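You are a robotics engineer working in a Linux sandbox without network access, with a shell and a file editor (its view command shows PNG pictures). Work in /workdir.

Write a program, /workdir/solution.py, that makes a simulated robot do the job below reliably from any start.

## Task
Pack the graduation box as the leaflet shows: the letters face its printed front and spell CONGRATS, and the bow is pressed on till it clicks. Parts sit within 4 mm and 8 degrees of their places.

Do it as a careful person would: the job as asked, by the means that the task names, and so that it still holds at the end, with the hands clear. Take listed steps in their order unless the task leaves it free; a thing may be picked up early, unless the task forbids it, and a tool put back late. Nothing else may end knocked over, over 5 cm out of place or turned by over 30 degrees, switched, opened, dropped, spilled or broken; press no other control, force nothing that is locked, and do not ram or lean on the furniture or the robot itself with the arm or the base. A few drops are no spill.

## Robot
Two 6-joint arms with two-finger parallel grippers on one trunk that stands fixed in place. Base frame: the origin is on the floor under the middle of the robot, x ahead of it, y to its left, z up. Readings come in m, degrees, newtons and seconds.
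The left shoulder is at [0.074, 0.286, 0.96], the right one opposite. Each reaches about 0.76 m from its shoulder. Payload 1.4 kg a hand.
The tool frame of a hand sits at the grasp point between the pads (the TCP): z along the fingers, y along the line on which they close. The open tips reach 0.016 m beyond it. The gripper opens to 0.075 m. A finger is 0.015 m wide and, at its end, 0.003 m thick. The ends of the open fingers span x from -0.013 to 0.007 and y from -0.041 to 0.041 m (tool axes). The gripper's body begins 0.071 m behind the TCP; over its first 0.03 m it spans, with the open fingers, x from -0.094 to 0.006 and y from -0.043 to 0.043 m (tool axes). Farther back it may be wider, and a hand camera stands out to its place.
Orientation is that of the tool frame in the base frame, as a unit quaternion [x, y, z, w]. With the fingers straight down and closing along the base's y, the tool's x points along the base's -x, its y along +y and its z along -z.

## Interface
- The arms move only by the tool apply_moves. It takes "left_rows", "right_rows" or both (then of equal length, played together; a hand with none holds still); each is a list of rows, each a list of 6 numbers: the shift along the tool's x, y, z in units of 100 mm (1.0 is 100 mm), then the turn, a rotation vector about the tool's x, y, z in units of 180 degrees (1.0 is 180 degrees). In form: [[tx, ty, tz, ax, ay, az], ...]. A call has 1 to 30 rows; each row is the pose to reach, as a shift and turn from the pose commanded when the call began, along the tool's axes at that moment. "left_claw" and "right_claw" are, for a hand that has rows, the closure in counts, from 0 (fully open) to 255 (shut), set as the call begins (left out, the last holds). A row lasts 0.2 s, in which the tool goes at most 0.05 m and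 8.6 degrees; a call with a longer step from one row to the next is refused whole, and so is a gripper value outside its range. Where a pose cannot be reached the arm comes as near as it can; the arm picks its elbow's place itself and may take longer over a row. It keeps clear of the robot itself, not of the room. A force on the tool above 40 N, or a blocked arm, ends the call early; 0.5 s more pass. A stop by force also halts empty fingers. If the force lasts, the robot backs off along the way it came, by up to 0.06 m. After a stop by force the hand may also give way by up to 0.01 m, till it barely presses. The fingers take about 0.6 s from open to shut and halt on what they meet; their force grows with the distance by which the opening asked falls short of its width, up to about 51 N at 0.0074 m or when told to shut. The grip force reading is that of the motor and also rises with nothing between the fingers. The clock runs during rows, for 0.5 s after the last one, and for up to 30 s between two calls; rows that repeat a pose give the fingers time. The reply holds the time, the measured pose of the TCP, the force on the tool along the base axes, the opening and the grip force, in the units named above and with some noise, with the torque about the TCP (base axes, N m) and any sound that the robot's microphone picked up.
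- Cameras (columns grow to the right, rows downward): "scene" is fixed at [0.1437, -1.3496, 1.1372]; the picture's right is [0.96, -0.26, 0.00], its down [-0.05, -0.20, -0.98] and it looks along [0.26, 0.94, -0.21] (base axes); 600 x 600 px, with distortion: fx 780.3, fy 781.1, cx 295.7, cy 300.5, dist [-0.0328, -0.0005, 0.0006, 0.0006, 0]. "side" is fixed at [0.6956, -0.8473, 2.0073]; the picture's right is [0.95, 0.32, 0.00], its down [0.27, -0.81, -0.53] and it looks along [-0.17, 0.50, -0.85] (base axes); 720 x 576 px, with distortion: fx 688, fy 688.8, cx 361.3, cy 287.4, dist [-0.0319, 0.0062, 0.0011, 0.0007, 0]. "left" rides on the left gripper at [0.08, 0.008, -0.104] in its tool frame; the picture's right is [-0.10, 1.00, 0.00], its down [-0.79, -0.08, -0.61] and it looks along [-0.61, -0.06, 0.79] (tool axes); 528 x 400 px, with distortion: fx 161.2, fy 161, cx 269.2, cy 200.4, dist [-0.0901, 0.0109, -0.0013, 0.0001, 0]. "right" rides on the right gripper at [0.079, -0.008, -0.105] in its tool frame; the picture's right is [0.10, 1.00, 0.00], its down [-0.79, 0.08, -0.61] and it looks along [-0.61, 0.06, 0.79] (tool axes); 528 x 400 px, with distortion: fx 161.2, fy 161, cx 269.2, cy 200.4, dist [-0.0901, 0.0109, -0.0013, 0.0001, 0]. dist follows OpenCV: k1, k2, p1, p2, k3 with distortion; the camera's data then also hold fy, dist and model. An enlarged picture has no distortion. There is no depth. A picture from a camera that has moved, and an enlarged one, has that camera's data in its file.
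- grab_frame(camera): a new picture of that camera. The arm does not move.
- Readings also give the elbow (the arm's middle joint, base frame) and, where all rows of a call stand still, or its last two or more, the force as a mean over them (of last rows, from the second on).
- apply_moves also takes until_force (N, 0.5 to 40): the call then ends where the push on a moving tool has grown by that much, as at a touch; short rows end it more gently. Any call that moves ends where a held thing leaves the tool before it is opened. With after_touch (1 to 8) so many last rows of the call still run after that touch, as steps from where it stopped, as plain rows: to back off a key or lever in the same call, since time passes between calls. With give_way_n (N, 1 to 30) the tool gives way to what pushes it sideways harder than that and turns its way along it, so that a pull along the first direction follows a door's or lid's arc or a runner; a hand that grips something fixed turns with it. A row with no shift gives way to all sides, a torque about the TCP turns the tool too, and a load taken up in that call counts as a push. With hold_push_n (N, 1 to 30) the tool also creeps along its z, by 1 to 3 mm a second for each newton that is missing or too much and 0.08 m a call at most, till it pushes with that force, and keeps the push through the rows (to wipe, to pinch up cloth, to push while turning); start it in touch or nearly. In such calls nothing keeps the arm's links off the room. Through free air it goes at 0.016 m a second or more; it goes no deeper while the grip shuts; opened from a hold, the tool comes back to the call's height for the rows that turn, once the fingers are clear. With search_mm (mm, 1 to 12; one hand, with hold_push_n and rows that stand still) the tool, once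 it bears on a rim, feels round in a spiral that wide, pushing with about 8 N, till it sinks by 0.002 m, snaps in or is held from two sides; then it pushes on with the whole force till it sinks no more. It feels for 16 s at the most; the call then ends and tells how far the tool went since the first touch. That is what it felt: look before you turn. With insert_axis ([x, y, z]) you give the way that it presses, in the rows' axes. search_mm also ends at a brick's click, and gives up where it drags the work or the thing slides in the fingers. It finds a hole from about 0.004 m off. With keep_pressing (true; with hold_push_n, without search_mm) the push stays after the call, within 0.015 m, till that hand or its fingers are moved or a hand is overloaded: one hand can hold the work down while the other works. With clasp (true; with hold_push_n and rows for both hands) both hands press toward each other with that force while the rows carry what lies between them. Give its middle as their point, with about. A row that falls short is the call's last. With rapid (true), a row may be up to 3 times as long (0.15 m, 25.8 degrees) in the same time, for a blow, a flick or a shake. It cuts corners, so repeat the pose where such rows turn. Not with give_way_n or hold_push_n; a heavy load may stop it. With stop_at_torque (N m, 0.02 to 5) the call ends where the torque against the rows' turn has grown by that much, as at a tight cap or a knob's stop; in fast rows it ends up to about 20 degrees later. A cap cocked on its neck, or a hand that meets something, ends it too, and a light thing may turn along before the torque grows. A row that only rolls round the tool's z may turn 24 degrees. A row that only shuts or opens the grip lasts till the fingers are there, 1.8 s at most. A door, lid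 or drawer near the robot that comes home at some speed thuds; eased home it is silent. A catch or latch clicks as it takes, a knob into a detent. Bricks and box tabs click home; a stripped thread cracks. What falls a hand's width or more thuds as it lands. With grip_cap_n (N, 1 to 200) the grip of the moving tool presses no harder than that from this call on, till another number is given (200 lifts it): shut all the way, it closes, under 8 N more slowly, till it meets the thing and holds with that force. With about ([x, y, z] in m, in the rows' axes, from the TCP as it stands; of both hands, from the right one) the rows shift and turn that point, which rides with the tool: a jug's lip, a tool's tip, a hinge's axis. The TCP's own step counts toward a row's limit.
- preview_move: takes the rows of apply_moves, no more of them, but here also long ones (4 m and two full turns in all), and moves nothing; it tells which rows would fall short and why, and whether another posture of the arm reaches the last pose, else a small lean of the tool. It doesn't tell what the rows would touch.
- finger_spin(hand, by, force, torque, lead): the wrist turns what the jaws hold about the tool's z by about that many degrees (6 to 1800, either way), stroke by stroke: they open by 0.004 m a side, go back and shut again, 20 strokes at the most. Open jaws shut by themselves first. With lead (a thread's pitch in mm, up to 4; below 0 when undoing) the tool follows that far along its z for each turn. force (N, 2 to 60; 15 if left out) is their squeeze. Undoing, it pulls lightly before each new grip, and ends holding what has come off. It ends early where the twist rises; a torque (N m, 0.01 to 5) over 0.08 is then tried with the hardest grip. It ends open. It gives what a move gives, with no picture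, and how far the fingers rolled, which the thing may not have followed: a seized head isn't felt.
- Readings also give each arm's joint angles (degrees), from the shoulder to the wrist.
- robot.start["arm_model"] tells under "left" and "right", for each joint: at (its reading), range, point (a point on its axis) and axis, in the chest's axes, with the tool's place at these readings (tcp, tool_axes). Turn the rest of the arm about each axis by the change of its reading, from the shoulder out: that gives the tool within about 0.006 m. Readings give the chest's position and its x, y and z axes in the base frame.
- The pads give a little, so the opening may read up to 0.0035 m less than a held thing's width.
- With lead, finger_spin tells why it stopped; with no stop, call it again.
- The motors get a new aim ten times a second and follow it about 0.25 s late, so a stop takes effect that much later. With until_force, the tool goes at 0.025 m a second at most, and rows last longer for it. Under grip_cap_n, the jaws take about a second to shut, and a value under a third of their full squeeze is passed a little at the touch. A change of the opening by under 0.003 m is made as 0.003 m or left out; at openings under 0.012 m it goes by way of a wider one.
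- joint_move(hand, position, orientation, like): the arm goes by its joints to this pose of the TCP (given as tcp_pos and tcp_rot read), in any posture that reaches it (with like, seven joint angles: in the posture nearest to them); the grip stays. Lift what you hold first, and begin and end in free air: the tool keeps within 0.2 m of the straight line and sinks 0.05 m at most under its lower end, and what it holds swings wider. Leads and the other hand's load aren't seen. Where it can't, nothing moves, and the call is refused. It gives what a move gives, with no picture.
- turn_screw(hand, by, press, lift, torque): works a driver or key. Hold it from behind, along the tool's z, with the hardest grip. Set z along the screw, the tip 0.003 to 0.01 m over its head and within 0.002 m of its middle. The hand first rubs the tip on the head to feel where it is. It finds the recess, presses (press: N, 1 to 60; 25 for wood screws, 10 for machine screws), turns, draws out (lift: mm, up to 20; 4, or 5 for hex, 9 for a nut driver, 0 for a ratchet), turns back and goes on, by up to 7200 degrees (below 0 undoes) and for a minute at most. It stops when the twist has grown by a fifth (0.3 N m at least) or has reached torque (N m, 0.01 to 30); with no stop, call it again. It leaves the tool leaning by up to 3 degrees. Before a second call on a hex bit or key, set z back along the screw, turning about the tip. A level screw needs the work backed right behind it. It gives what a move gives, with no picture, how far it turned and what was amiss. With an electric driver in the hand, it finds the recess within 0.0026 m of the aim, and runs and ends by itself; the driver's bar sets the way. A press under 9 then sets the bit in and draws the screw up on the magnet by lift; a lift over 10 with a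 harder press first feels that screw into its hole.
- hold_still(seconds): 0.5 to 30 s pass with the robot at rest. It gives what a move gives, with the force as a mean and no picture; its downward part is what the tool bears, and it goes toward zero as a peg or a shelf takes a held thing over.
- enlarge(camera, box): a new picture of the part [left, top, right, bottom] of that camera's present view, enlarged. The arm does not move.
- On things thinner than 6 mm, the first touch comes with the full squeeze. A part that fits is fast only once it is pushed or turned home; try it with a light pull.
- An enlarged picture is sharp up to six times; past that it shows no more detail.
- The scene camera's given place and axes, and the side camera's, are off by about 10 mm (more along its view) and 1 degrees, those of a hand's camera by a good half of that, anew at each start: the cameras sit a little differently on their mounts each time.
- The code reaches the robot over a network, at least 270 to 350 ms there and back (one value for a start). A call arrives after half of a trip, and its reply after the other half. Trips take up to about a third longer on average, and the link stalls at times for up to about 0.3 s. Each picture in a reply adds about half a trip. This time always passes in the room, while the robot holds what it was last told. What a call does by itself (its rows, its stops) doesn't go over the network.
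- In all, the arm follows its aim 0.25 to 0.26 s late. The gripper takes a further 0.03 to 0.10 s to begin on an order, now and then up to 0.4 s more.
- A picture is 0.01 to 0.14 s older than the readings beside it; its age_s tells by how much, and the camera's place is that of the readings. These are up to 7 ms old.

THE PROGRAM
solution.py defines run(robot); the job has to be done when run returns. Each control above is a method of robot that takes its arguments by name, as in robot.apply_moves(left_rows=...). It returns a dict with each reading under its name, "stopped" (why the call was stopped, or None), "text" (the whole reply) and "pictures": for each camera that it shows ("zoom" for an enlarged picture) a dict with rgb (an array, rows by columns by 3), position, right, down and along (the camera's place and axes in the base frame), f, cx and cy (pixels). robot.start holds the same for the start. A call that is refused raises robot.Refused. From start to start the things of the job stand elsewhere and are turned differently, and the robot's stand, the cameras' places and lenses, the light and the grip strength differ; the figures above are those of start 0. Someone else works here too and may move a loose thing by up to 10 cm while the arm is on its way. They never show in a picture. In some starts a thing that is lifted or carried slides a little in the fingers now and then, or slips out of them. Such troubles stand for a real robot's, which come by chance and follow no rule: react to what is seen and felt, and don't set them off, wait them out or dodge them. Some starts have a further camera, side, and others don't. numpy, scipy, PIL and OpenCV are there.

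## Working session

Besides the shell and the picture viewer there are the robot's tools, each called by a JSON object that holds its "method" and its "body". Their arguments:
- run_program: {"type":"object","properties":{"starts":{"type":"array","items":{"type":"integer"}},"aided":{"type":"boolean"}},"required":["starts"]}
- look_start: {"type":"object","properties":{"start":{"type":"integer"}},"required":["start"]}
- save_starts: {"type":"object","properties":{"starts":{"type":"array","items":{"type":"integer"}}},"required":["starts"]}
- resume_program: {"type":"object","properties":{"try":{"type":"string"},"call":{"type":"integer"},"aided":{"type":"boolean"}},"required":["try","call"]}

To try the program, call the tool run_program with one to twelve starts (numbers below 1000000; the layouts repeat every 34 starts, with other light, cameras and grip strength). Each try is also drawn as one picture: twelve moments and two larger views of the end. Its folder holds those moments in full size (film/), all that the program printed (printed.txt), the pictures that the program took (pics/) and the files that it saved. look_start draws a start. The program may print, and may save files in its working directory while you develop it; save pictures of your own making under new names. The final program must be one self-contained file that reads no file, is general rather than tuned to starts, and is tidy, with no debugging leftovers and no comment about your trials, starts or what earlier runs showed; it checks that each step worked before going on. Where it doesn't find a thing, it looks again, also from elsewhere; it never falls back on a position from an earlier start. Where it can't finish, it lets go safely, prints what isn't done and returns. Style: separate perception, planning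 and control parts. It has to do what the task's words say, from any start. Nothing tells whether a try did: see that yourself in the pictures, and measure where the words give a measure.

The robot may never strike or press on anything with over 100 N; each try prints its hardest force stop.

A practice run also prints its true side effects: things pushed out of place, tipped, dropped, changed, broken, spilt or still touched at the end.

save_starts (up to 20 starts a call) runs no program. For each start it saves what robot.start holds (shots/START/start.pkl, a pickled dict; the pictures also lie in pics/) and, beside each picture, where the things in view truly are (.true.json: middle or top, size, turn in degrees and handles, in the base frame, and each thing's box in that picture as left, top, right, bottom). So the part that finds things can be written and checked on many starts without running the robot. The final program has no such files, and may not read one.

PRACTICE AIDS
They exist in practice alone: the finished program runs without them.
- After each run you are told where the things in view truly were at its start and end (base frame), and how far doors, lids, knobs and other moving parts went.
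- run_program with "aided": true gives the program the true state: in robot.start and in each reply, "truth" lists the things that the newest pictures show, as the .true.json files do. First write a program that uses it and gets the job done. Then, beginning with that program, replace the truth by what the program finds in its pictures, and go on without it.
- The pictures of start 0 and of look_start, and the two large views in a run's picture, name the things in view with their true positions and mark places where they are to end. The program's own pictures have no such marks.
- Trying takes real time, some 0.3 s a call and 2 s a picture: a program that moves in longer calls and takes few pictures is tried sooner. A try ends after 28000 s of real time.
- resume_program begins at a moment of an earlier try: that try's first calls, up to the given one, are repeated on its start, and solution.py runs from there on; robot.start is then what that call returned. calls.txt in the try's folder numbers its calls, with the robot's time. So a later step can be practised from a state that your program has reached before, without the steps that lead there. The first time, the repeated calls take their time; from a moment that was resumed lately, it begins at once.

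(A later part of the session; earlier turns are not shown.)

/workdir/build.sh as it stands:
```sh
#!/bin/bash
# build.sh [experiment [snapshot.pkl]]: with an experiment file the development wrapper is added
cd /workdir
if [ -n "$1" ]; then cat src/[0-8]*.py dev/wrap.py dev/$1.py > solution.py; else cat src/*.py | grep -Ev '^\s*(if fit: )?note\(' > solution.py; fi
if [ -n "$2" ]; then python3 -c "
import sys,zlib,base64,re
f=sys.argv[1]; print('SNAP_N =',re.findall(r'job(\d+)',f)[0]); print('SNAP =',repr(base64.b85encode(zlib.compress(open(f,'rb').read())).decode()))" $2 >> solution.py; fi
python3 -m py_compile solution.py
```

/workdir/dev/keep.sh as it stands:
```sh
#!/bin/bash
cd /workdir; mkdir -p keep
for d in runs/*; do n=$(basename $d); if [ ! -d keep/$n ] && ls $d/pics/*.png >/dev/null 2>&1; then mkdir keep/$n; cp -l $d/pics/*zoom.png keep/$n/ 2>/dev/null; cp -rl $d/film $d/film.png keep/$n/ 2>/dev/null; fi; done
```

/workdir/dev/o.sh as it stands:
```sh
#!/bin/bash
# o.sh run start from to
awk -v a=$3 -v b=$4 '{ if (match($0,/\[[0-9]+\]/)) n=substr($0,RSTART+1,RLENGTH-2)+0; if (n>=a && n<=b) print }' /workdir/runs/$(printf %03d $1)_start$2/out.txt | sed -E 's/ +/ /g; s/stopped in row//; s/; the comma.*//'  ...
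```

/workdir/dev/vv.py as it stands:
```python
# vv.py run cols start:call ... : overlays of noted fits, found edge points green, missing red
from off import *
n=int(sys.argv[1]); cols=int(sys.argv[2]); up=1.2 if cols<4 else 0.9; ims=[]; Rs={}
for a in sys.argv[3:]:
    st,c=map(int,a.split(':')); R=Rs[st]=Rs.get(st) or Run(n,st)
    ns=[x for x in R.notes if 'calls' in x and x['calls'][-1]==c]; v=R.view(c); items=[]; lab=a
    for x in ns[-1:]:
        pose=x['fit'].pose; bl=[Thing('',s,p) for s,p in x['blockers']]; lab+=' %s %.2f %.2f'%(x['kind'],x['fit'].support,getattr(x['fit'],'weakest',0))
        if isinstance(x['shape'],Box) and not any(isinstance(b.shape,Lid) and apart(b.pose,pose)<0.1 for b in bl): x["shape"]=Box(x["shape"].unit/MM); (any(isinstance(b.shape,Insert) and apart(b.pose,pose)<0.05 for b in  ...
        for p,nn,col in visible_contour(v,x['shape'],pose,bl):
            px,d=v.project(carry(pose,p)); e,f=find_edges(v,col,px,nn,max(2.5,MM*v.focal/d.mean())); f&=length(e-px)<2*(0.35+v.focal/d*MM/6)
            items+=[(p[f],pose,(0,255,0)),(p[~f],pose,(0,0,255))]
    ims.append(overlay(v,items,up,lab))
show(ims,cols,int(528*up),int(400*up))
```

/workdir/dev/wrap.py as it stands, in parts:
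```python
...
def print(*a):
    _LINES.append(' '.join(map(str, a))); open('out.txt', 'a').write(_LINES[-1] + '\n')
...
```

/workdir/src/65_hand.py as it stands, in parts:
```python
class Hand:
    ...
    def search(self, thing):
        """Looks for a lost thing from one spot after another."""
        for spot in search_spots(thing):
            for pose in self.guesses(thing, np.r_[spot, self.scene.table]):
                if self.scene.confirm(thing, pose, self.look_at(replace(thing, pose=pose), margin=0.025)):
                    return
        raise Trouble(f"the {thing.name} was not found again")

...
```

View /workdir/dev/g.png

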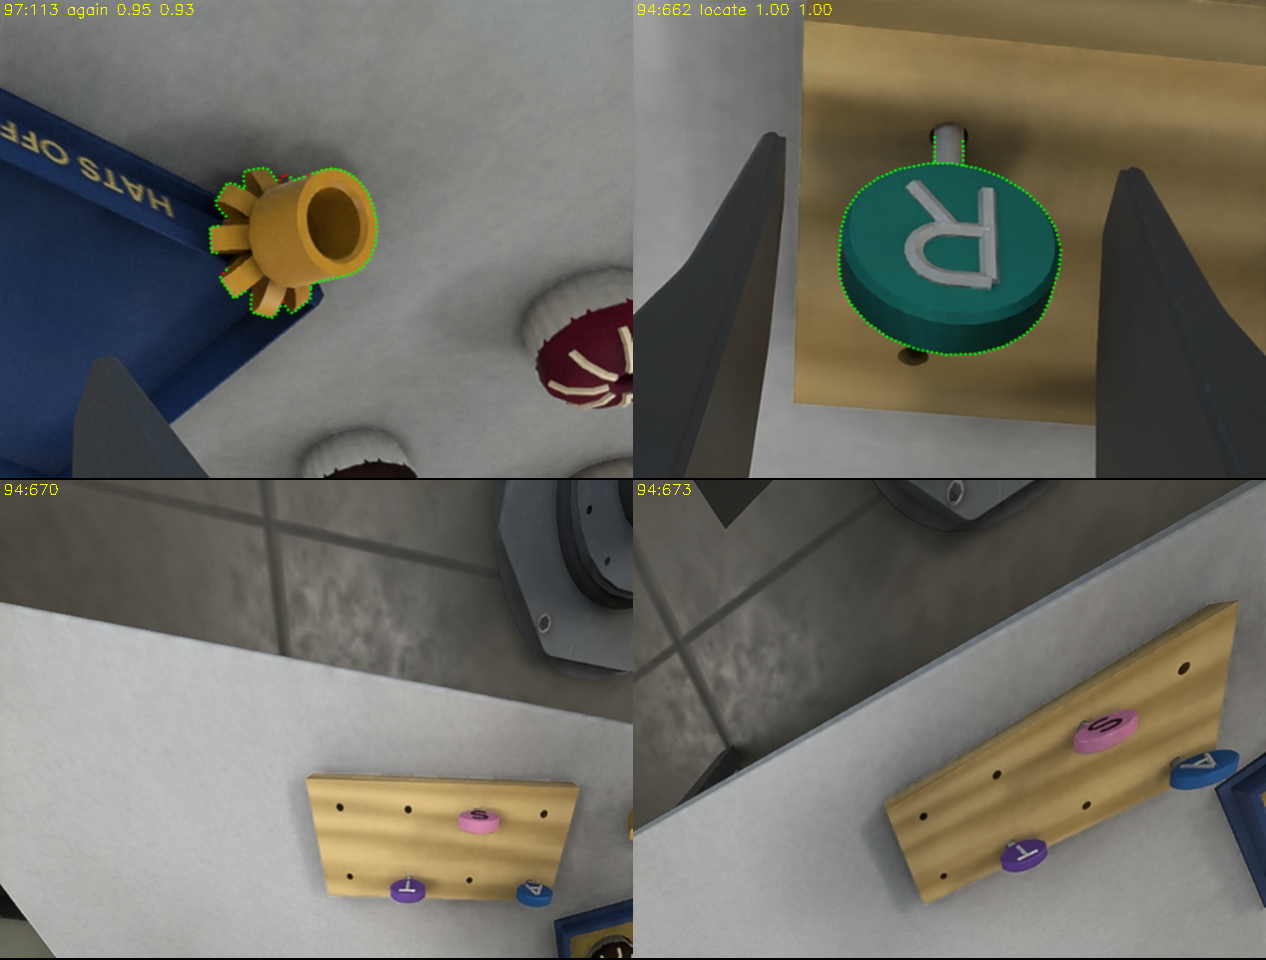

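```bash
cd /workdir && cat src/60_control.py
```

```text
# ======================================================================================
# Control
# ======================================================================================

class Friction:
    """How far a joint's command has to run ahead of the joint, refined from every free move."""

    def __init__(self):
        self.learned = np.zeros((2, 6))
        self.count = np.zeros((2, 6))

    @staticmethod
    def lag(joints, direction):
        band = np.array([0.3, 0.45 + 0.12 * abs(gravity_load(joints)[0]), 1.1, 1.3, 1.05, 1.05]) * DEG
        return np.array([0, -0.3, -0.3, 0, 0, 0]) * DEG + direction * band

    def lead(self, joints, direction):
        back, forth = self.learned
        return self.lag(joints, direction) + (forth + back) / 2 + direction * (forth - back) / 2

    def learn(self, direction, miss):
        for joint in np.flatnonzero(direction):
            index = (int(direction[joint] > 0), joint)
            self.count[index] += 1
            self.learned[index] += np.clip(miss[joint], -DEG, DEG) * max(1 / (self.count[index] + 1), 0.15)


class Arm:
    """Moves one arm along paths of joint angles and works its gripper."""

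    EASING = np.array([0, 0.6, 0.7, 0.6, 0, 0])
    STIFFNESS = np.array([80, 80, 80, 10, 10, 10])

    def __init__(self, robot, side):
        self.robot, self.side = robot, side
        self.model = Kinematics(side, robot.start["chest position"])
        self.friction, self.sounds = Friction(), ""
        self.note(robot.start)
        self.command, self.weight = self.motors.copy(), 0.0
        self.lag, self.miss, self.trim = np.zeros((3, 6))

    def note(self, reply):
        self.reply = reply
        self.reading = shift(*reply[self.side + "_tcp_pos"])
        self.reading[:3, :3] = Rotation.from_quat(reply[self.side + "_tcp_rot"]).as_matrix()
        self.motors = self.model.backward(self.reading)
        self.gap = reply[self.side + "_finger_gap"]
        self.sounds += str(reply.get("heard") or "")

    @property
    def clicked(self):
        """Whether a click was heard since the last grip."""
        return "snap" in self.sounds or "click" in self.sounds

    @property
    def joints(self):
        return self.motors + self.model.play(self.lag)

    @property
    def pose(self):
        return self.model.hand(self.joints)

    def strides(self, first, second, metres, angle):
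        """How many steps of that size lie between two sets of joint angles."""
        poses = self.model.forward(np.linspace(first, second, 9))
        steps = unscrew(inverse(poses[:-1]) @ poses[1:])
        return 8 * max(length(steps[:, :3]).max() / metres, length(steps[:, 3:]).max() / angle)

    def send(self, commands, **options):
        """Plays joint commands as rows. Returns why the robot stopped early, if it did."""
        rows = [self.command]
        for command in np.clip(commands, JOINT_LOW - 2 * DEG, JOINT_HIGH + 2 * DEG):
            count = int(self.strides(rows[-1], command, 0.046, 8 * DEG)) + 1
            rows += list(np.linspace(rows[-1], command, count + 1)[1:])
        for start in range(1, len(rows), 30):
            chunk = np.array(rows[start:start + 30])
            steps = unscrew(inverse(self.model.forward(self.command)) @ self.model.forward(chunk))
            options[self.side + "_rows"] = (steps / ([0.1] * 3 + [np.pi] * 3)).tolist()
            self.note(self.robot.apply_moves(**options))
            short = next((key for key in self.reply if "out of reach" in key), None)
            if self.reply["stopped"] or short:
                self.lag = self.friction.lag(self.motors, 0)
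                self.command, self.weight = self.motors + self.lag, max(self.weight, 0.0)
                if short:
                    self.anchor()
                return self.reply["stopped"] or short
            self.command = chunk[-1]
        return None

    def anchor(self):
        """States the present command outright: rows are relative, and a stop of either arm resets the commands."""
        self.trim = np.zeros(6)
        pose = self.model.forward(self.command)
        try:
            self.note(self.robot.joint_move(hand=self.side, position=origin(pose).tolist(),
                                            orientation=Rotation.from_matrix(pose[:3, :3]).as_quat().tolist(),
                                            like=np.insert(self.command / DEG, 2, 0).tolist()))
        except self.robot.Refused:
            pass

    def follow(self, path, free=True, **options):
        """Drives the joints through the path, each command leading its joint by the friction."""
        easing = self.EASING * (self.friction.lag(self.joints, 0) - self.lag)
        commands, previous = [], self.joints
        direction, run = np.zeros(6), np.zeros(6)
        for joints in path:
            step = joints - previous
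            moving = np.abs(step) > 1e-5
            run = np.where(moving & (np.sign(step) != direction), 0, run) + np.abs(step)
            direction = np.where(moving, np.sign(step), direction)
            lag = np.where(direction, self.friction.lag(joints, direction), self.lag + easing)
            leading = joints - self.model.play(lag) + self.friction.lead(joints, direction) + self.trim
            if self.weight:
                leading -= self.weight * self.sag(joints)
            commands.append(np.where(direction, leading, self.command + easing))
            previous = joints
        self.lag = lag
        stopped = self.send(commands + commands[-1:], **options)
        if free and not stopped:
            self.miss = path[-1] - self.joints
            self.friction.learn(direction * (run > 1.5 * DEG), self.miss)
        return stopped

    def aim_off(self):
        """Allows for the last free move's miss, till the arm travels on."""
        self.trim = np.clip(self.trim + 0.7 * self.miss, -2 * DEG, 2 * DEG)

    def paced(self, waypoints, stride):
        """Rows from here through the joint angles that start and end gently."""
        waypoints = np.r_[[self.joints], np.clip(bent(np.array(waypoints), JOINT_LOW[2]), JOINT_LOW - 2 * DEG, JOINT_HIGH + 2 * DEG)]
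        ends = np.cumsum([0] + [self.strides(a, b, stride, 6 * DEG) for a, b in zip(waypoints, waypoints[1:])])
        share = np.linspace(0, 1, int(1.4 * ends[-1]) + 3)[1:]
        share -= 0.7 * np.sin(2 * np.pi * share) / (2 * np.pi)
        return np.array([np.interp(share * ends[-1], ends, angles) for angles in waypoints.T]).T

    def travel(self, pose, stride=0.035, **options):
        return self.follow(self.paced([self.model.joints(pose)], stride), **options)

    def glide(self, poses, stride, **options):
        """Follows the poses, of which the first is about the present one."""
        joints = self.model.joints(poses)
        joints += (self.joints - joints[0]) * np.linspace(1, 0, len(joints))[:, None]
        return self.follow(self.paced(joints[1:], stride), **options)

    def rest(self):
        """Takes the lead off the joints, which would otherwise creep on."""
        self.follow([self.joints], free=False)

    def sag(self, joints):
        """How far each joint gives way to one newton of weight at the fingertips."""
        return -self.model.jacobian(joints, TIP)[2] / self.STIFFNESS

    def bear(self, weight, rows=1):
        """Sets the commands against a weight in the hand. A negative one makes it press straight down."""
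        last = self.command - (weight - self.weight) * self.sag(self.joints)
        self.weight = weight
        return self.send(list(np.linspace(self.command, last, rows + 1)[1:]) + [last] * 2)

    def jaws(self, gap):
        return {self.side + "_claw": int(np.clip(round(255 * (1 - gap / FULL_GAP)), 0, 255))}

    def open_to(self, gap):
        self.send([self.command] * 2, **self.jaws(gap))

    def grip(self, force, gap=0.0):
        self.sounds = ""
        self.send([self.command] * 2, grip_cap_n=force, **self.jaws(gap))

    def squeeze(self):
        """How hard the fingers press; a light touch shows only in the mean of several readings."""
        return np.mean([self.robot.hold_still(seconds=0.5)[self.side + "_gripper_force"] for _ in range(4)])
```

```bash
cd /workdir/runs && python - <<'E'
import glob,re
tot=0
for d in sorted(glob.glob('0[6-8]*_start*')):
    try: L=open(d+'/out.txt').read().split('\n')
    except: continue
    n=sum('gripped pick' in l for l in L); tot+=n
    ev=[]
    for i,l in enumerate(L):
        m=re.search(r'\[(\d+)\] LOST (.*)',l)
        if m and not any('DROP' in x for x in L[max(0,i-2):i]):
            prev=[x for x in L[max(0,i-3):i] if 'left the tool' in x]
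            if prev:
                g=[int(re.search(r'\[(\d+)\]',x).group(1)) for x in L[:i] if 'gripped' in x][-1]
                s=int(re.search(r'\[(\d+)\]',prev[-1]).group(1))
                name=m.group(2)
                nxt=[x for x in L[i:] if x.startswith('== '+name)][:1]
                ok=any(('result  '+name[:10]) in x and 'True' in x for x in L[i:])
                lean=re.search(r'lean (\d+) hand',nxt[0]).group(1) if nxt and 'lean' in nxt[0] else ('0' if nxt else '?')
                ev.append('%s +%d l%s %s'%(name,s-g,lean,'ok' if ok else 'FAIL'))
    if ev: print(d,n,ev)
print(tot)
E
```

```text
066_start19 13 ['pick G +2 l74 ok']
066_start9 25 ['pick G +3 l89 ok']
071_start41 9 ['bow +1 l0 ok']
073_start36 11 ['lid +2 l0 ok']
073_start87 12 ['insert +1 l0 ok']
075_start26 9 ['lemon cake +-4 l0 ok']
076_start31 9 ['insert +1 l0 ok']
076_start33 9 ['insert +2 l0 ok']
078_start67 9 ['lid +6 l0 ok']
088_start94 7 ['pick R +2 l? FAIL']
088_start98 12 ['lemon cake +-4 l0 ok']
735
```

```bash
cd /workdir && ./build.sh x7 && python -m py_compile solution.py && wc -l solution.py && df -h /workdir | tail -1
```

```text
2995 solution.py
/dev/vda        252G   27G   56G  33% /
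```

{"method": "run_program", "body": {"starts": [100,101,102,103,104,105,106,107]}}

```text
start 100: the program ran to its end; ended at 1778 s after 975 calls; force stops 0; side effects: none; picture: runs/089_start100/film.png
truly, at the start (base frame, m): graduation gift box middle [0.665, -0.029, 0.744], turned 94.0 degrees; card insert middle [0.749, -0.416, 0.749], turned -26.0 degrees; chocolate bite cake middle [0.494, 0.247, 0.751], turned -102.0 degrees; lemon bite cake middle [0.4, 0.447, 0.751], turned 43.0 degrees; red velvet bite cake middle [0.55, 0.153, 0.751], turned 89.0 degrees; lemon bite cake middle [0.468, 0.057, 0.751], turned -134.0 degrees; lemon bite cake middle [0.484, 0.324, 0.751], turned 13.0 degrees; red velvet bite cake middle [0.528, 0.43, 0.751], turned -132.0 degrees; lemon bite cake middle [0.487, -0.145, 0.751], turned 51.0 degrees; chocolate bite cake middle [0.422, 0.172, 0.751], turned -43.0 degrees; red letter pick middle [0.488, -0.338, 0.763], turned -56.0 degrees; orange letter pick middle [0.558, -0.351, 0.763], turned -56.0 degrees; yellow letter pick middle [0.433, -0.255, 0.763], turned -56.0 degrees; green letter pick middle [0.503, -0.268, 0.763], turned -56.0 degrees; teal letter pick middle [0.515, -0.379, 0.763], turned -56.0 degrees; blue letter pick middle [0.476, -0.227, 0.763], turned -56.0 degrees
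truly, at the end (base frame, m): graduation gift box middle [0.487, -0.031, 0.744], turned 94.0 degrees; card insert middle [0.487, -0.031, 0.752], turned 94.0 degrees; chocolate bite cake middle [0.512, 0.059, 0.755], turned -154.0 degrees; lemon bite cake middle [0.527, -0.117, 0.755], turned -17.0 degrees; red velvet bite cake middle [0.521, -0.059, 0.755], turned 75.0 degrees; lemon bite cake middle [0.449, 0.056, 0.755], turned -160.0 degrees; lemon bite cake middle [0.517, 0.002, 0.755], turned 29.0 degrees; red velvet bite cake middle [0.452, -0.005, 0.755], turned 176.0 degrees; lemon bite cake middle [0.456, -0.063, 0.755], turned 71.0 degrees; chocolate bite cake middle [0.461, -0.121, 0.755], turned -63.0 degrees; red letter pick middle [0.461, -0.121, 0.781], turned -85.0 degrees; orange letter pick middle [0.455, -0.064, 0.781], turned -86.0 degrees; yellow letter pick middle [0.452, -0.004, 0.781], turned -86.0 degrees; green letter pick middle [0.448, 0.055, 0.781], turned -86.0 degrees; teal letter pick middle [0.527, -0.118, 0.781], turned -86.0 degrees; blue letter pick middle [0.522, -0.059, 0.781], turned -86.0 degrees
[970] snap']; DONE

start 101: the program ran to its end; ended at 1744 s after 1031 calls; force stops 0; side effects: none; picture: runs/089_start101/film.png
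truly, at the start (base frame, m): graduation gift box middle [0.629, 0.025, 0.759], turned -89.0 degrees; card insert middle [0.776, -0.326, 0.764], turned 88.0 degrees; chocolate bite cake middle [0.489, 0.153, 0.767], turned -137.0 degrees; lemon bite cake middle [0.577, 0.533, 0.767], turned -168.0 degrees; red velvet bite cake middle [0.759, 0.216, 0.767], turned 124.0 degrees; lemon bite cake middle [0.501, 0.56, 0.767], turned -160.0 degrees; lemon bite cake middle [0.475, 0.284, 0.767], turned -1.0 degrees; red velvet bite cake middle [0.491, 0.361, 0.767], turned -6.0 degrees; lemon bite cake middle [0.565, 0.272, 0.767], turned -94.0 degrees; chocolate bite cake middle [0.49, 0.451, 0.767], turned 101.0 degrees; red letter pick middle [0.464, -0.285, 0.779], turned -83.0 degrees; orange letter pick middle [0.524, -0.329, 0.779], turned -83.0 degrees; yellow letter pick middle [0.451, -0.183, 0.779], turned -83.0 degrees; green letter pick middle [0.511, -0.227, 0.779], turned -83.0 degrees; teal letter pick middle [0.47, -0.336, 0.779], turned -83.0 degrees; blue letter pick middle [0.505, -0.176, 0.779], turned -83.0 degrees
truly, at the end (base frame, m): graduation gift box middle [0.516, 0.027, 0.759], turned -88.0 degrees; card insert middle [0.516, 0.028, 0.768], turned 91.0 degrees; chocolate bite cake middle [0.548, 0.121, 0.771], turned -156.0 degrees; lemon bite cake middle [0.551, -0.064, 0.771], turned 115.0 degrees; red velvet bite cake middle [0.481, 0.058, 0.771], turned 118.0 degrees; lemon bite cake middle [0.549, 0.06, 0.771], turned 158.0 degrees; lemon bite cake middle [0.481, 0.119, 0.771], turned -49.0 degrees; red velvet bite cake middle [0.551, -0.001, 0.771], turned -65.0 degrees; lemon bite cake middle [0.482, -0.002, 0.771], turned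 -142.0 degrees; chocolate bite cake middle [0.484, -0.066, 0.771], turned 27.0 degrees; red letter pick middle [0.547, 0.121, 0.798], turned -88.0 degrees; orange letter pick middle [0.548, 0.061, 0.798], turned -89.0 degrees; yellow letter pick middle [0.55, -0.001, 0.798], turned -89.0 degrees; green letter pick middle [0.552, -0.064, 0.798], turned -88.0 degrees; teal letter pick middle [0.481, 0.118, 0.798], turned -86.0 degrees; blue letter pick middle [0.481, 0.057, 0.798], turned -88.0 degrees
[93] lost chocolate cake; [1026] snap']; DONE

start 102: the program ran to its end; ended at 1513 s after 893 calls; force stops 0; side effects: none; picture: runs/089_start102/film.png
truly, at the start (base frame, m): graduation gift box middle [0.523, -0.017, 0.749], turned -85.0 degrees; card insert middle [0.718, -0.397, 0.754], turned 85.0 degrees; chocolate bite cake middle [0.323, 0.253, 0.757], turned 151.0 degrees; lemon bite cake middle [0.353, 0.413, 0.757], turned -170.0 degrees; red velvet bite cake middle [0.346, 0.071, 0.757], turned 27.0 degrees; lemon bite cake middle [0.671, 0.026, 0.757], turned -50.0 degrees; lemon bite cake middle [0.667, 0.211, 0.757], turned -75.0 degrees; red velvet bite cake middle [0.466, 0.184, 0.757], turned 36.0 degrees; lemon bite cake middle [0.391, -0.103, 0.757], turned 171.0 degrees; chocolate bite cake middle [0.386, 0.16, 0.757], turned 86.0 degrees; red letter pick middle [0.439, -0.376, 0.768], turned -81.0 degrees; orange letter pick middle [0.5, -0.418, 0.768], turned -81.0 degrees; yellow letter pick middle [0.423, -0.274, 0.768], turned -81.0 degrees; green letter pick middle [0.484, -0.316, 0.768], turned -81.0 degrees; teal letter pick middle [0.447, -0.427, 0.768], turned -81.0 degrees; blue letter pick middle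 [0.475, -0.266, 0.768], turned -81.0 degrees
truly, at the end (base frame, m): graduation gift box middle [0.429, -0.014, 0.749], turned -73.0 degrees; card insert middle [0.429, -0.014, 0.758], turned 107.0 degrees; chocolate bite cake middle [0.424, -0.111, 0.761], turned 131.0 degrees; lemon bite cake middle [0.451, 0.026, 0.761], turned 161.0 degrees; red velvet bite cake middle [0.47, -0.034, 0.761], turned 26.0 degrees; lemon bite cake middle [0.405, -0.054, 0.761], turned -109.0 degrees; lemon bite cake middle [0.371, 0.064, 0.761], turned -98.0 degrees; red velvet bite cake middle [0.387, 0.005, 0.761], turned 40.0 degrees; lemon bite cake middle [0.488, -0.091, 0.761], turned 161.0 degrees; chocolate bite cake middle [0.434, 0.083, 0.761], turned 82.0 degrees; red letter pick middle [0.434, 0.083, 0.787], turned -73.0 degrees; orange letter pick middle [0.45, 0.026, 0.787], turned -73.0 degrees; yellow letter pick middle [0.469, -0.034, 0.787], turned -73.0 degrees; green letter pick middle [0.488, -0.091, 0.787], turned -73.0 degrees; teal letter pick middle [0.372, 0.065, 0.787], turned -73.0 degrees; blue letter pick middle [0.387, 0.005, 0.787], turned -73.0 degrees
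[231] lost chocolate cake; [888] snap']; DONE

start 103: the program ran to its end; ended at 1511 s after 886 calls; force stops 0; side effects: none; picture: runs/089_start103/film.png
truly, at the start (base frame, m): graduation gift box middle [0.504, 0.026, 0.749], turned -91.0 degrees; card insert middle [0.62, -0.343, 0.754], turned 89.0 degrees; chocolate bite cake middle [0.414, 0.3, 0.756], turned 139.0 degrees; lemon bite cake middle [0.31, 0.128, 0.756], turned 105.0 degrees; red velvet bite cake middle [0.638, 0.051, 0.756], turned -74.0 degrees; lemon bite cake middle [0.523, 0.227, 0.756], turned -130.0 degrees; lemon bite cake middle [0.41, 0.559, 0.756], turned -138.0 degrees; red velvet bite cake middle [0.481, 0.482, 0.756], turned -82.0 degrees; lemon bite cake middle [0.489, 0.403, 0.756], turned -3.0 degrees; chocolate bite cake middle [0.325, 0.206, 0.756], turned 102.0 degrees; red letter pick middle [0.448, -0.302, 0.768], turned -92.0 degrees; orange letter pick middle [0.499, -0.354, 0.768], turned -92.0 degrees; yellow letter pick middle [0.451, -0.201, 0.768], turned -92.0 degrees; green letter pick middle [0.502, -0.253, 0.768], turned -92.0 degrees; teal letter pick middle [0.447, -0.352, 0.768], turned -92.0 degrees; blue letter pick middle [0.503, -0.202, 0.768], turned -92.0 degrees
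truly, at the end (base frame, m): graduation gift box middle [0.408, -0.002, 0.749], turned -79.0 degrees; card insert middle [0.408, -0.001, 0.758], turned 101.0 degrees; chocolate bite cake middle [0.393, -0.095, 0.76], turned 126.0 degrees; lemon bite cake middle [0.434, 0.034, 0.76], turned 169.0 degrees; red velvet bite cake middle [0.37, 0.021, 0.76], turned -101.0 degrees; lemon bite cake middle [0.382, -0.037, 0.76], turned 154.0 degrees; lemon bite cake middle [0.357, 0.081, 0.76], turned 170.0 degrees; red velvet bite cake middle [0.445, -0.024, 0.76], turned -144.0 degrees; lemon bite cake middle [0.456, -0.084, 0.76], turned -72.0 degrees; chocolate bite cake middle [0.422, 0.094, 0.76], turned 79.0 degrees; red letter pick middle [0.421, 0.094, 0.786], turned -79.0 degrees; orange letter pick middle [0.435, 0.035, 0.786], turned -79.0 degrees; yellow letter pick middle [0.446, -0.023, 0.786], turned -79.0 degrees; green letter pick middle [0.457, -0.084, 0.786], turned -78.0 degrees; teal letter pick middle [0.359, 0.081, 0.786], turned -79.0 degrees; blue letter pick middle [0.369, 0.02, 0.786], turned -78.0 degrees
[881] snap']; DONE

start 104: the program ran to its end; ended at 1670 s after 1006 calls; force stops 0; side effects: grad cake broken; picture: runs/089_start104/film.png
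truly, at the start (base frame, m): graduation gift box middle [0.634, -0.003, 0.75], turned 73.0 degrees; card insert middle [0.733, -0.425, 0.754], turned 22.0 degrees; chocolate bite cake middle [0.527, 0.239, 0.757], turned 108.0 degrees; lemon bite cake middle [0.444, 0.358, 0.757], turned 125.0 degrees; red velvet bite cake middle [0.41, 0.181, 0.757], turned -19.0 degrees; lemon bite cake middle [0.44, 0.253, 0.757], turned 87.0 degrees; lemon bite cake middle [0.596, 0.327, 0.757], turned 127.0 degrees; red velvet bite cake middle [0.602, 0.469, 0.757], turned 39.0 degrees; lemon bite cake middle [0.479, 0.073, 0.757], turned -180.0 degrees; chocolate bite cake middle [0.468, 0.435, 0.757], turned 133.0 degrees; red letter pick middle [0.429, -0.283, 0.768], turned -96.0 degrees; orange letter pick middle [0.474, -0.338, 0.768], turned -96.0 degrees; yellow letter pick middle [0.44, -0.186, 0.768], turned -96.0 degrees; green letter pick middle [0.485, -0.241, 0.768], turned -96.0 degrees; teal letter pick middle [0.423, -0.332, 0.768], turned -96.0 degrees; blue letter pick middle [0.49, -0.192, 0.768], turned -96.0 degrees
truly, at the end (base frame, m): graduation gift box middle [0.475, -0.005, 0.75], turned 98.0 degrees; card insert middle [0.475, -0.004, 0.758], turned 98.0 degrees; chocolate bite cake middle [0.495, 0.087, 0.761], turned 73.0 degrees; lemon bite cake middle [0.432, 0.077, 0.761], turned 76.0 degrees; red velvet bite cake middle [0.439, 0.021, 0.761], turned -62.0 degrees; lemon bite cake middle [0.502, 0.029, 0.761], turned 120.0 degrees; lemon bite cake middle [0.518, -0.087, 0.761], turned 71.0 degrees; red velvet bite cake middle [0.51, -0.028, 0.761], turned -14.0 degrees; lemon bite cake middle [0.446, -0.038, 0.761], turned -147.0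 degrees; chocolate bite cake middle [0.454, -0.095, 0.761], turned 76.0 degrees; red letter pick middle [0.454, -0.095, 0.786], turned -82.0 degrees; orange letter pick middle [0.446, -0.038, 0.786], turned -82.0 degrees; yellow letter pick middle [0.439, 0.02, 0.786], turned -82.0 degrees; green letter pick middle [0.431, 0.077, 0.786], turned -82.0 degrees; teal letter pick middle [0.517, -0.087, 0.786], turned -82.0 degrees; blue letter pick middle [0.51, -0.028, 0.786], turned -83.0 degrees
[242] lost lemon cake; [899] the held thing left th; [899] lost lid; [1001] snap']; DONE

start 105: the program ran to its end; ended at 308 s after 149 calls; force stops 0; side effects: grad cake broken; picture: runs/089_start105/film.png
truly, at the start (base frame, m): graduation gift box middle [0.538, -0.024, 0.742], turned -86.0 degrees; card insert middle [0.673, -0.426, 0.747], turned -149.0 degrees; chocolate bite cake middle [0.688, 0.021, 0.75], turned -100.0 degrees; lemon bite cake middle [0.378, 0.496, 0.75], turned -88.0 degrees; red velvet bite cake middle [0.362, 0.048, 0.75], turned 63.0 degrees; lemon bite cake middle [0.683, 0.132, 0.75], turned 96.0 degrees; lemon bite cake middle [0.418, 0.285, 0.75], turned -112.0 degrees; red velvet bite cake middle [0.431, 0.378, 0.75], turned 80.0 degrees; lemon bite cake middle [0.449, 0.163, 0.75], turned 138.0 degrees; chocolate bite cake middle [0.556, 0.197, 0.75], turned 13.0 degrees; red letter pick middle [0.384, -0.328, 0.761], turned -92.0 degrees; orange letter pick middle [0.433, -0.378, 0.761], turned -92.0 degrees; yellow letter pick middle [0.389, -0.231, 0.761], turned -92.0 degrees; green letter pick middle [0.437, -0.281, 0.761], turned -92.0 degrees; teal letter pick middle [0.382, -0.376, 0.761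], turned -92.0 degrees; blue letter pick middle [0.438, -0.232, 0.761], turned -92.0 degrees
truly, at the end (base frame, m): graduation gift box middle [0.538, -0.024, 0.742], turned -86.0 degrees; card insert middle [0.673, -0.426, 0.747], turned -149.0 degrees; chocolate bite cake middle [0.688, 0.021, 0.75], turned -100.0 degrees; lemon bite cake middle [0.378, 0.496, 0.75], turned -88.0 degrees; red velvet bite cake middle [0.422, -0.022, 0.75], turned 18.0 degrees; lemon bite cake middle [0.683, 0.132, 0.75], turned 96.0 degrees; lemon bite cake middle [0.418, 0.285, 0.75], turned -112.0 degrees; red velvet bite cake middle [0.431, 0.378, 0.75], turned 80.0 degrees; lemon bite cake middle [0.356, 0.053, 0.745], turned 107.0 degrees; chocolate bite cake middle [0.556, 0.197, 0.75], turned 13.0 degrees; red letter pick middle [0.384, -0.328, 0.761], turned -92.0 degrees; orange letter pick middle [0.433, -0.378, 0.761], turned -92.0 degrees; yellow letter pick middle [0.389, -0.231, 0.761], turned -92.0 degrees; green letter pick middle [0.437, -0.281, 0.761], turned -92.0 degrees; teal letter pick middle [0.382, -0.376, 0.761], turned -92.0 degrees; blue letter pick middle [0.438, -0.232, 0.761], turned -92.0 degrees
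[140] lost red velvet cake; TROUBLE the red velvet cake is out of reach

start 106: the program ran to its end; ended at 1649 s after 939 calls; force stops 0; side effects: none; picture: runs/089_start106/film.png
truly, at the start (base frame, m): graduation gift box middle [0.499, -0.105, 0.747], turned -97.0 degrees; card insert middle [0.615, -0.511, 0.752], turned 60.0 degrees; chocolate bite cake middle [0.381, -0.01, 0.754], turned 136.0 degrees; lemon bite cake middle [0.604, 0.076, 0.754], turned -151.0 degrees; red velvet bite cake middle [0.63, -0.075, 0.754], turned 56.0 degrees; lemon bite cake middle [0.468, 0.123, 0.754], turned -46.0 degrees; lemon bite cake middle [0.425, 0.206, 0.754], turned -71.0 degrees; red velvet bite cake middle [0.379, 0.083, 0.754], turned -178.0 degrees; lemon bite cake middle [0.415, 0.281, 0.754], turned 154.0 degrees; chocolate bite cake middle [0.478, 0.383, 0.754], turned -43.0 degrees; red letter pick middle [0.313, -0.36, 0.766], turned -101.0 degrees; orange letter pick middle [0.354, -0.419, 0.766], turned -101.0 degrees; yellow letter pick middle [0.332, -0.263, 0.766], turned -101.0 degrees; green letter pick middle [0.373, -0.322, 0.766], turned -101.0 degrees; teal letter pick middle [0.303, -0.409, 0.766], turned -101.0 degrees; blue letter pick middle [0.382, -0.273, 0.766], turned -101.0 degrees
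truly, at the end (base frame, m): graduation gift box middle [0.499, -0.105, 0.747], turned -97.0 degrees; card insert middle [0.5, -0.105, 0.755], turned 83.0 degrees; chocolate bite cake middle [0.544, -0.02, 0.758], turned 145.0 degrees; lemon bite cake middle [0.463, -0.13, 0.758], turned -152.0 degrees; red velvet bite cake middle [0.473, -0.07, 0.758], turned 74.0 degrees; lemon bite cake middle [0.536, -0.079, 0.758], turned -88.0 degrees; lemon bite cake middle [0.521, -0.197, 0.758], turned -105.0 degrees; red velvet bite cake middle [0.527, -0.137, 0.758], turned 123.0 degrees; lemon bite cake middle [0.48, -0.013, 0.758], turned 105.0 degrees; chocolate bite cake middle [0.455, -0.189, 0.758], turned -118.0 degrees; red letter pick middle [0.545, -0.02, 0.784], turned -97.0 degrees; orange letter pick middle [0.536, -0.078, 0.784], turned -97.0 degrees; yellow letter pick middle [0.529, -0.137, 0.784], turned -97.0 degrees; green letter pick middle [0.521, -0.197, 0.784], turned -98.0 degrees; teal letter pick middle [0.479, -0.013, 0.784], turned -96.0 degrees; blue letter pick middle [0.471, -0.07, 0.784], turned -97.0 degrees
[934] snap']; DONE

start 107: the program ran to its end; ended at 2046 s after 1183 calls; force stops 0; side effects: none; picture: runs/089_start107/film.png
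truly, at the start (base frame, m): graduation gift box middle [0.631, 0.032, 0.746], turned -80.0 degrees; card insert middle [0.727, -0.306, 0.751], turned 148.0 degrees; chocolate bite cake middle [0.518, 0.574, 0.754], turned 174.0 degrees; lemon bite cake middle [0.535, 0.501, 0.754], turned -172.0 degrees; red velvet bite cake middle [0.457, 0.189, 0.754], turned -104.0 degrees; lemon bite cake middle [0.572, 0.288, 0.754], turned 79.0 degrees; lemon bite cake middle [0.477, 0.371, 0.754], turned 154.0 degrees; red velvet bite cake middle [0.642, 0.275, 0.754], turned -83.0 degrees; lemon bite cake middle [0.483, 0.274, 0.754], turned -76.0 degrees; chocolate bite cake middle [0.74, 0.236, 0.754], turned -148.0 degrees; red letter pick middle [0.476, -0.249, 0.766], turned -95.0 degrees; orange letter pick middle [0.525, -0.305, 0.766], turned -95.0 degrees; yellow letter pick middle [0.485, -0.149, 0.766], turned -95.0 degrees; green letter pick middle [0.533, -0.203, 0.766], turned -95.0 degrees; teal letter pick middle [0.471, -0.3, 0.766], turned -95.0 degrees; blue letter pick middle [0.537, -0.152, 0.766], turned -95.0 degrees
truly, at the end (base frame, m): graduation gift box middle [0.518, 0.062, 0.746], turned -105.0 degrees; card insert middle [0.518, 0.063, 0.755], turned -105.0 degrees; chocolate bite cake middle [0.574, 0.141, 0.758], turned 158.0 degrees; lemon bite cake middle [0.527, -0.034, 0.758], turned 99.0 degrees; red velvet bite cake middle [0.542, 0.025, 0.758], turned -82.0 degrees; lemon bite cake middle [0.48, 0.043, 0.758], turned 52.0 degrees; lemon bite cake middle [0.508, 0.16, 0.758], turned 156.0 degrees; red velvet bite cake middle [0.493, 0.1, 0.758], turned -82.0 degrees; lemon bite cake middle [0.558, 0.084, 0.758], turned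 -82.0 degrees; chocolate bite cake middle [0.462, -0.017, 0.758], turned -172.0 degrees; red letter pick middle [0.572, 0.141, 0.784], turned -104.0 degrees; orange letter pick middle [0.558, 0.085, 0.784], turned -105.0 degrees; yellow letter pick middle [0.541, 0.025, 0.784], turned -105.0 degrees; green letter pick middle [0.528, -0.033, 0.784], turned -103.0 degrees; teal letter pick middle [0.507, 0.16, 0.784], turned -106.0 degrees; blue letter pick middle [0.493, 0.1, 0.784], turned -105.0 degrees
[1131] lost bow; [1178] snap']; DONE
```

```bash
cd /workdir/dev && ./keep.sh >/dev/null 2>&1; ./o.sh 89 105 85 150 150; echo ------; ./o.sh 89 104 225 285 150
```

```text
[91] locate red velvet sup 0.93 n 227 d -1.5 1.8 1.1 | 0.1 -0.2 0.7
[93] locate red velvet sup 0.88 n 264 d 0.3 -0.2 -0.9 | -0.2 -0.1 -0.1
[95] down red velvet err -0.9 -0.3 -1.1 | 0.1 0.4 0.1 gap 59.0 grip 0.0 F 0.9 1.1 1.6 J3 92
[97] locate red velvet sup 0.89 n 250 d -0.0 0.0 -0.9 | -0.1 -0.0 -0.1
[108] gripped red velvet err -0.9 -1.8 -0.9 | -0.2 0.4 0.4 gap 39.4 grip 0.3 F 0.3 -1.1 -0.5 J3 92
[113] hold red velvet sup 0.89 n 185 d 0.5 -0.1 -0.4 | -0.2 -0.3 0.2
[113] miss red velvet max 1.1 z 51.9 51.9
[114] hover red velvet err 1.0 -0.2 2.4 | -0.2 -0.4 -0.1 gap 39.4 grip 0.7 F 0.0 0.0 2.0 J3 84
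[116] hold red velvet sup 0.44 n 200 d -8.9 8.2 7.9 | 15.2 21.6 9.4
[120] miss red velvet max 11.2 z 10.8 10.8
[122] hover red velvet err 9.9 0.2 9.9 | -0.0 -2.2 -0.1 gap 39.2 grip 0.0 F -0.6 -1.0 6.7 J3 118
[124] hold red velvet sup 0.90 n 146 d 3.2 -4.2 12.5 | -7.2 -24.7 -9.1
[124] miss red velvet max 14.9 z 21.8 21.8
[126] hover red velvet err 2.6 2.1 12.9 | 1.0 -0.1 0.6 gap 39.4 grip 1.1 F 0.9 0.8 6.7 J3 83
[128] hold red velvet sup 0.88 n 114 d 1.7 -0.7 13.7 | -3.4 -0.9 -1.2
[128] miss red velvet max 1.6 z 15.1 15.1
[129] seated red velvet err 0.4 1.9 24.7 | 1.5 0.3 0.3 gap 39.7 grip 1.9 F -3.0 0.0 15.5 J3 83
[131] hold red velvet sup 0.92 n 106 d -1.3 -2.2 1.1 | -6.7 3.4 1.0
[131] miss red velvet max 0.4 z 24.1 24.1
[140] locate red velvet sup 0.08 n 276 d -1.4 2.6 0.2 | -0.0 -0.0 -2.9
[140] LOST red velvet cake
[147] seen red velvet cake ['0.90/314/4', '0.77/96/172', '0.07/83/74', '0.00/132/119'] None
[148] again red velvet sup 0.15 n 222 d -4.8 -0.3 -2.7 | 0.1 0.1 22.4
[149] again red velvet sup 0.80 n 139 d -0.7 -0.1 -2.0 | 2.6 0.4 -2.3
------
[225] hold chocolate sup 0.78 n 199 d 1.5 -0.9 -0.2 | 0.2 -0.2 0.9
[226] locate box sup 1.00 n 208 d 0.2 -2.0 0.1 | -0.1 0.1 -0.0
[226] miss chocolate max 3.0 z 47.5 47.5
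[227] hover chocolate err -1.4 0.6 -1.8 | 0.1 0.5 0.1 gap 38.2 grip 1.6 F 0.3 0.4 0.9 J3 65
[229] hold chocolate sup 0.79 n 202 d 1.5 -1.1 -0.3 | 0.2 -0.1 0.9
[230] locate box sup 1.00 n 202 d -0.9 0.7 -0.5 | -0.0 0.1 0.1
[230] miss chocolate max 0.2 z -1.2 -1.2
[231] seated chocolate err 0.3 0.4 0.3 | 0.2 -0.1 -0.0 gap 38.2 grip 0.7 F 0.7 0.0 0.9 J3 67
[233] hold chocolate sup 0.80 n 135 d 1.4 -1.2 -0.3 | -0.1 0.2 0.7
[233] miss chocolate max 0.7 z 0.4 0.4
[236] locate chocolate sup 0.72 n 224 d 0.3 0.7 0.1 | 0.1 0.0 0.2
[236] result chocolate 0.1 -0.8 0.1 yaw 0.3 True
== lemon cake left tilt 24 cost 1.7 
[240] locate lemon cake sup 0.62 n 230 d 0.9 0.1 -0.8 | 0.1 -0.3 0.2
[242] locate lemon cake sup 0.00 n 297 d 0.0 -0.0 5.4 | 0.0 0.0 0.0
[242] LOST lemon cake
[249] seen lemon cake ['0.78/280/0', '0.70/100/116', '0.59/41/101', '0.63/30/120'] None
[250] again lemon cake sup 0.71 n 221 d 0.3 -0.3 -3.9 | -0.3 0.2 -0.2
== lemon cake left tilt 28 cost 1.8 
[253] locate lemon cake sup 0.61 n 237 d 2.7 -1.2 -5.7 | -0.1 -0.6 -0.1
[255] locate lemon cake sup 0.65 n 291 d -2.0 0.6 2.1 | -0.2 -0.0 -0.1
[257] down lemon cake err 0.2 -0.6 1.8 | -0.1 -0.2 0.1 gap 59.1 grip 0.0 F -0.6 -1.5 1.3 J3 77
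[259] locate lemon cake sup 0.67 n 285 d 0.2 -0.1 0.5 | -0.2 -0.2 0.4
```

```bash
cd /workdir/dev && python vv.py 89 3 105:91 105:113 105:116 105:124 105:140 105:147 2>&1 | tail -3; ./o.sh 89 104 259 300 150; ./o.sh 89 104 880 960 150
```

```text
[259] locate lemon cake sup 0.67 n 285 d 0.2 -0.1 0.5 | -0.2 -0.2 0.4
[288] gripped lemon cake err 0.2 -0.7 0.8 | -0.2 -0.3 -0.0 gap 38.8 grip 0.1 F -0.4 -0.3 0.1 J3 77
[293] hold lemon cake sup 0.81 n 197 d -2.7 1.3 1.5 | 0.0 -0.7 -0.5
[294] locate box sup 0.99 n 244 d 0.7 0.9 0.4 | -0.0 0.1 0.0
[294] miss lemon cake max 6.1 z 48.5 48.5
[295] hover lemon cake err -0.7 -0.1 0.1 | 0.1 0.3 -0.1 gap 37.0 grip 0.6 F -2.0 3.1 -0.9 J3 72
[297] hold lemon cake sup 0.86 n 196 d -3.3 -0.4 1.7 | 0.2 -0.6 -0.6
[298] locate box sup 0.99 n 220 d -0.8 0.2 -0.1 | -0.1 0.1 -0.0
[298] miss lemon cake max 0.3 z 0.4 0.4
[299] seated lemon cake err 0.1 0.4 0.0 | 0.0 0.1 -0.0 gap 37.0 grip 0.1 F 0.4 -0.3 1.4 J3 73
[880] locate lemon cake sup 0.77 n 154 d 0.1 0.4 -0.0 | 0.2 0.0 0.0
[880] locate pick R sup 1.00 n 73 d -0.4 -0.1 -0.1 | 0.7 0.1 0.1
[880] stand pick R 0.6 0.7 yaw 0.0 
[881] locate red velvet sup 0.91 n 150 d 0.8 -0.3 0.1 | 0.3 -0.0 -0.2
[881] locate pick A sup 0.97 n 66 d -1.0 -0.4 -0.1 | -0.3 0.1 0.3
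[881] stand pick A 1.2 0.2 yaw -0.0 
[882] locate lemon cake sup 0.78 n 144 d -0.0 0.1 0.4 | -0.2 0.0 -0.7
[882] locate pick T sup 1.00 n 61 d 0.3 0.5 -0.3 | -0.6 0.0 0.6
[882] stand pick T 0.6 0.6 yaw 0.6 
[883] locate chocolate sup 0.88 n 150 d 0.4 -0.2 0.6 | -0.2 -0.0 -0.3
[883] locate pick S sup 0.96 n 55 d -0.6 -0.5 -0.5 | 1.3 0.3 0.3
[883] stand pick S 0.8 0.4 yaw 0.3 
== lid left tilt 54 cost 9.0 lean 0 hand 54 -> table lean 0
[889] locate lid sup 1.00 n 75 d 2.3 -0.8 0.0 | 0.2 0.2 -0.0
[891] locate lid sup 0.98 n 121 d -3.7 -0.3 2.8 | 0.3 0.0 -0.2
[893] down lid err 0.2 0.9 1.8 | 0.1 -0.2 0.3 gap 44.3 grip 0.1 F 0.8 -0.5 0.6 J3 56
[895] locate lid sup 0.96 n 99 d -0.4 -0.2 -1.7 | 0.2 -0.1 0.0
[896] gripped lid err 0.8 -0.2 3.1 | 0.2 -0.2 -0.3 gap 19.8 grip 16.9 F -0.5 -0.5 0.3 J3 56
 [899] STOPPED [' 7 (left hand): the held thing left the tool
[899] LOST lid
[904] again lid sup 0.97 n 108 d -0.7 -0.4 0.6 | -0.1 0.3 -1.3
== lid left tilt 40 cost 5.8 lean 0 hand 40 -> table lean 0
[907] locate lid sup 0.99 n 94 d 2.6 0.7 -1.9 | 0.2 0.1 -0.1
[909] locate lid sup 1.00 n 121 d -3.8 -0.6 3.4 | 0.1 0.3 0.0
[911] down lid err 0.4 -0.2 0.9 | -0.0 0.1 0.2 gap 43.5 grip 0.1 F 1.1 -0.3 0.8 J3 69
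[913] locate lid sup 0.99 n 101 d -0.7 -0.2 0.7 | 0.1 0.1 -0.1
[914] gripped lid err 1.1 -0.1 0.2 | -0.0 0.1 -0.1 gap 19.8 grip 16.3 F 0.4 0.2 -0.8 J3 69
[918] hold lid sup 0.99 n 100 d -0.0 -0.0 -0.1 | 0.1 -0.1 -0.1
[918] miss lid max 2.1 z 23.8 24.3
[919] hover lid err -0.6 0.6 -0.5 | 0.0 0.2 0.2 gap 19.8 grip 16.2 F 0.3 0.3 -0.5 J3 105
[921] hold lid sup 0.99 n 100 d -0.1 -0.0 -0.1 | 0.1 0.0 -0.2
[921] miss lid max 1.3 z -0.8 -0.1
[922] seated lid err 0.7 0.1 2.6 | -0.0 -0.2 0.0 gap 19.8 grip 15.8 F -0.5 0.4 0.8 J3 106
[924] hold lid sup 0.98 n 102 d -0.7 0.1 -0.2 | 0.2 0.5 -0.7
[924] miss lid max 1.9 z 1.8 2.9
[928] locate lid sup 1.00 n 118 d 0.9 -0.1 1.8 | 0.0 0.4 0.1
[928] result lid 320.8 -122.0 -4.0 yaw -8.2 False
== lid left tilt 16 cost 2.6 
[931] locate lid sup 0.97 n 78 d 0.1 -1.1 -1.9 | 0.2 0.2 -0.2
[933] locate lid sup 0.95 n 83 d 0.0 -0.1 -0.2 | 0.2 0.2 -0.0
[935] down lid err -1.0 0.3 2.3 | 0.1 0.2 0.1 gap 43.9 grip 0.1 F -0.3 0.0 2.3 J3 67
[937] locate lid sup 0.96 n 80 d -0.7 0.2 0.9 | -0.0 0.2 -0.0
[938] gripped lid err 1.4 -0.4 1.4 | -0.1 -0.2 -0.2 gap 19.8 grip 17.4 F -1.3 -0.5 -0.3 J3 67
[943] hold lid sup 0.99 n 69 d -2.5 0.3 1.1 | 0.2 1.1 -0.3
[944] locate box sup 0.51 n 209 d 0.9 -0.2 0.4 | 0.0 -0.0 0.1
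[944] miss lid max 34.7 z 91.7 96.5
[945] hover lid err -0.3 -0.4 -0.8 | -0.1 0.2 0.3 gap 19.8 grip 16.8 F 0.1 0.2 0.7 J3 51
[947] hold lid sup 1.00 n 68 d -2.7 0.2 1.4 | -0.0 0.9 -0.2
[948] locate box sup 0.87 n 255 d 0.3 -0.3 -0.5 | 0.1 -0.1 0.1
[948] miss lid max 1.7 z -1.1 -0.2
[953] seated lid err 0.5 -1.0 0.8 | -0.2 -0.2 0.1 gap 19.8 grip 17.4 F -3.3 2.3 -0.7 J3 55
[955] hold lid sup 1.00 n 66 d -3.1 0.2 1.4 | 0.1 1.3 -1.0
[955] miss lid max 3.2 z -0.0 1.1
[959] locate lid sup 0.97 n 77 d 0.6 -0.1 -0.5 | 0.1 0.4 0.2
[959] result lid -1.1 0.4 -0.5 yaw -0.5 True
== bow right tilt 24 cost 0.9 
```

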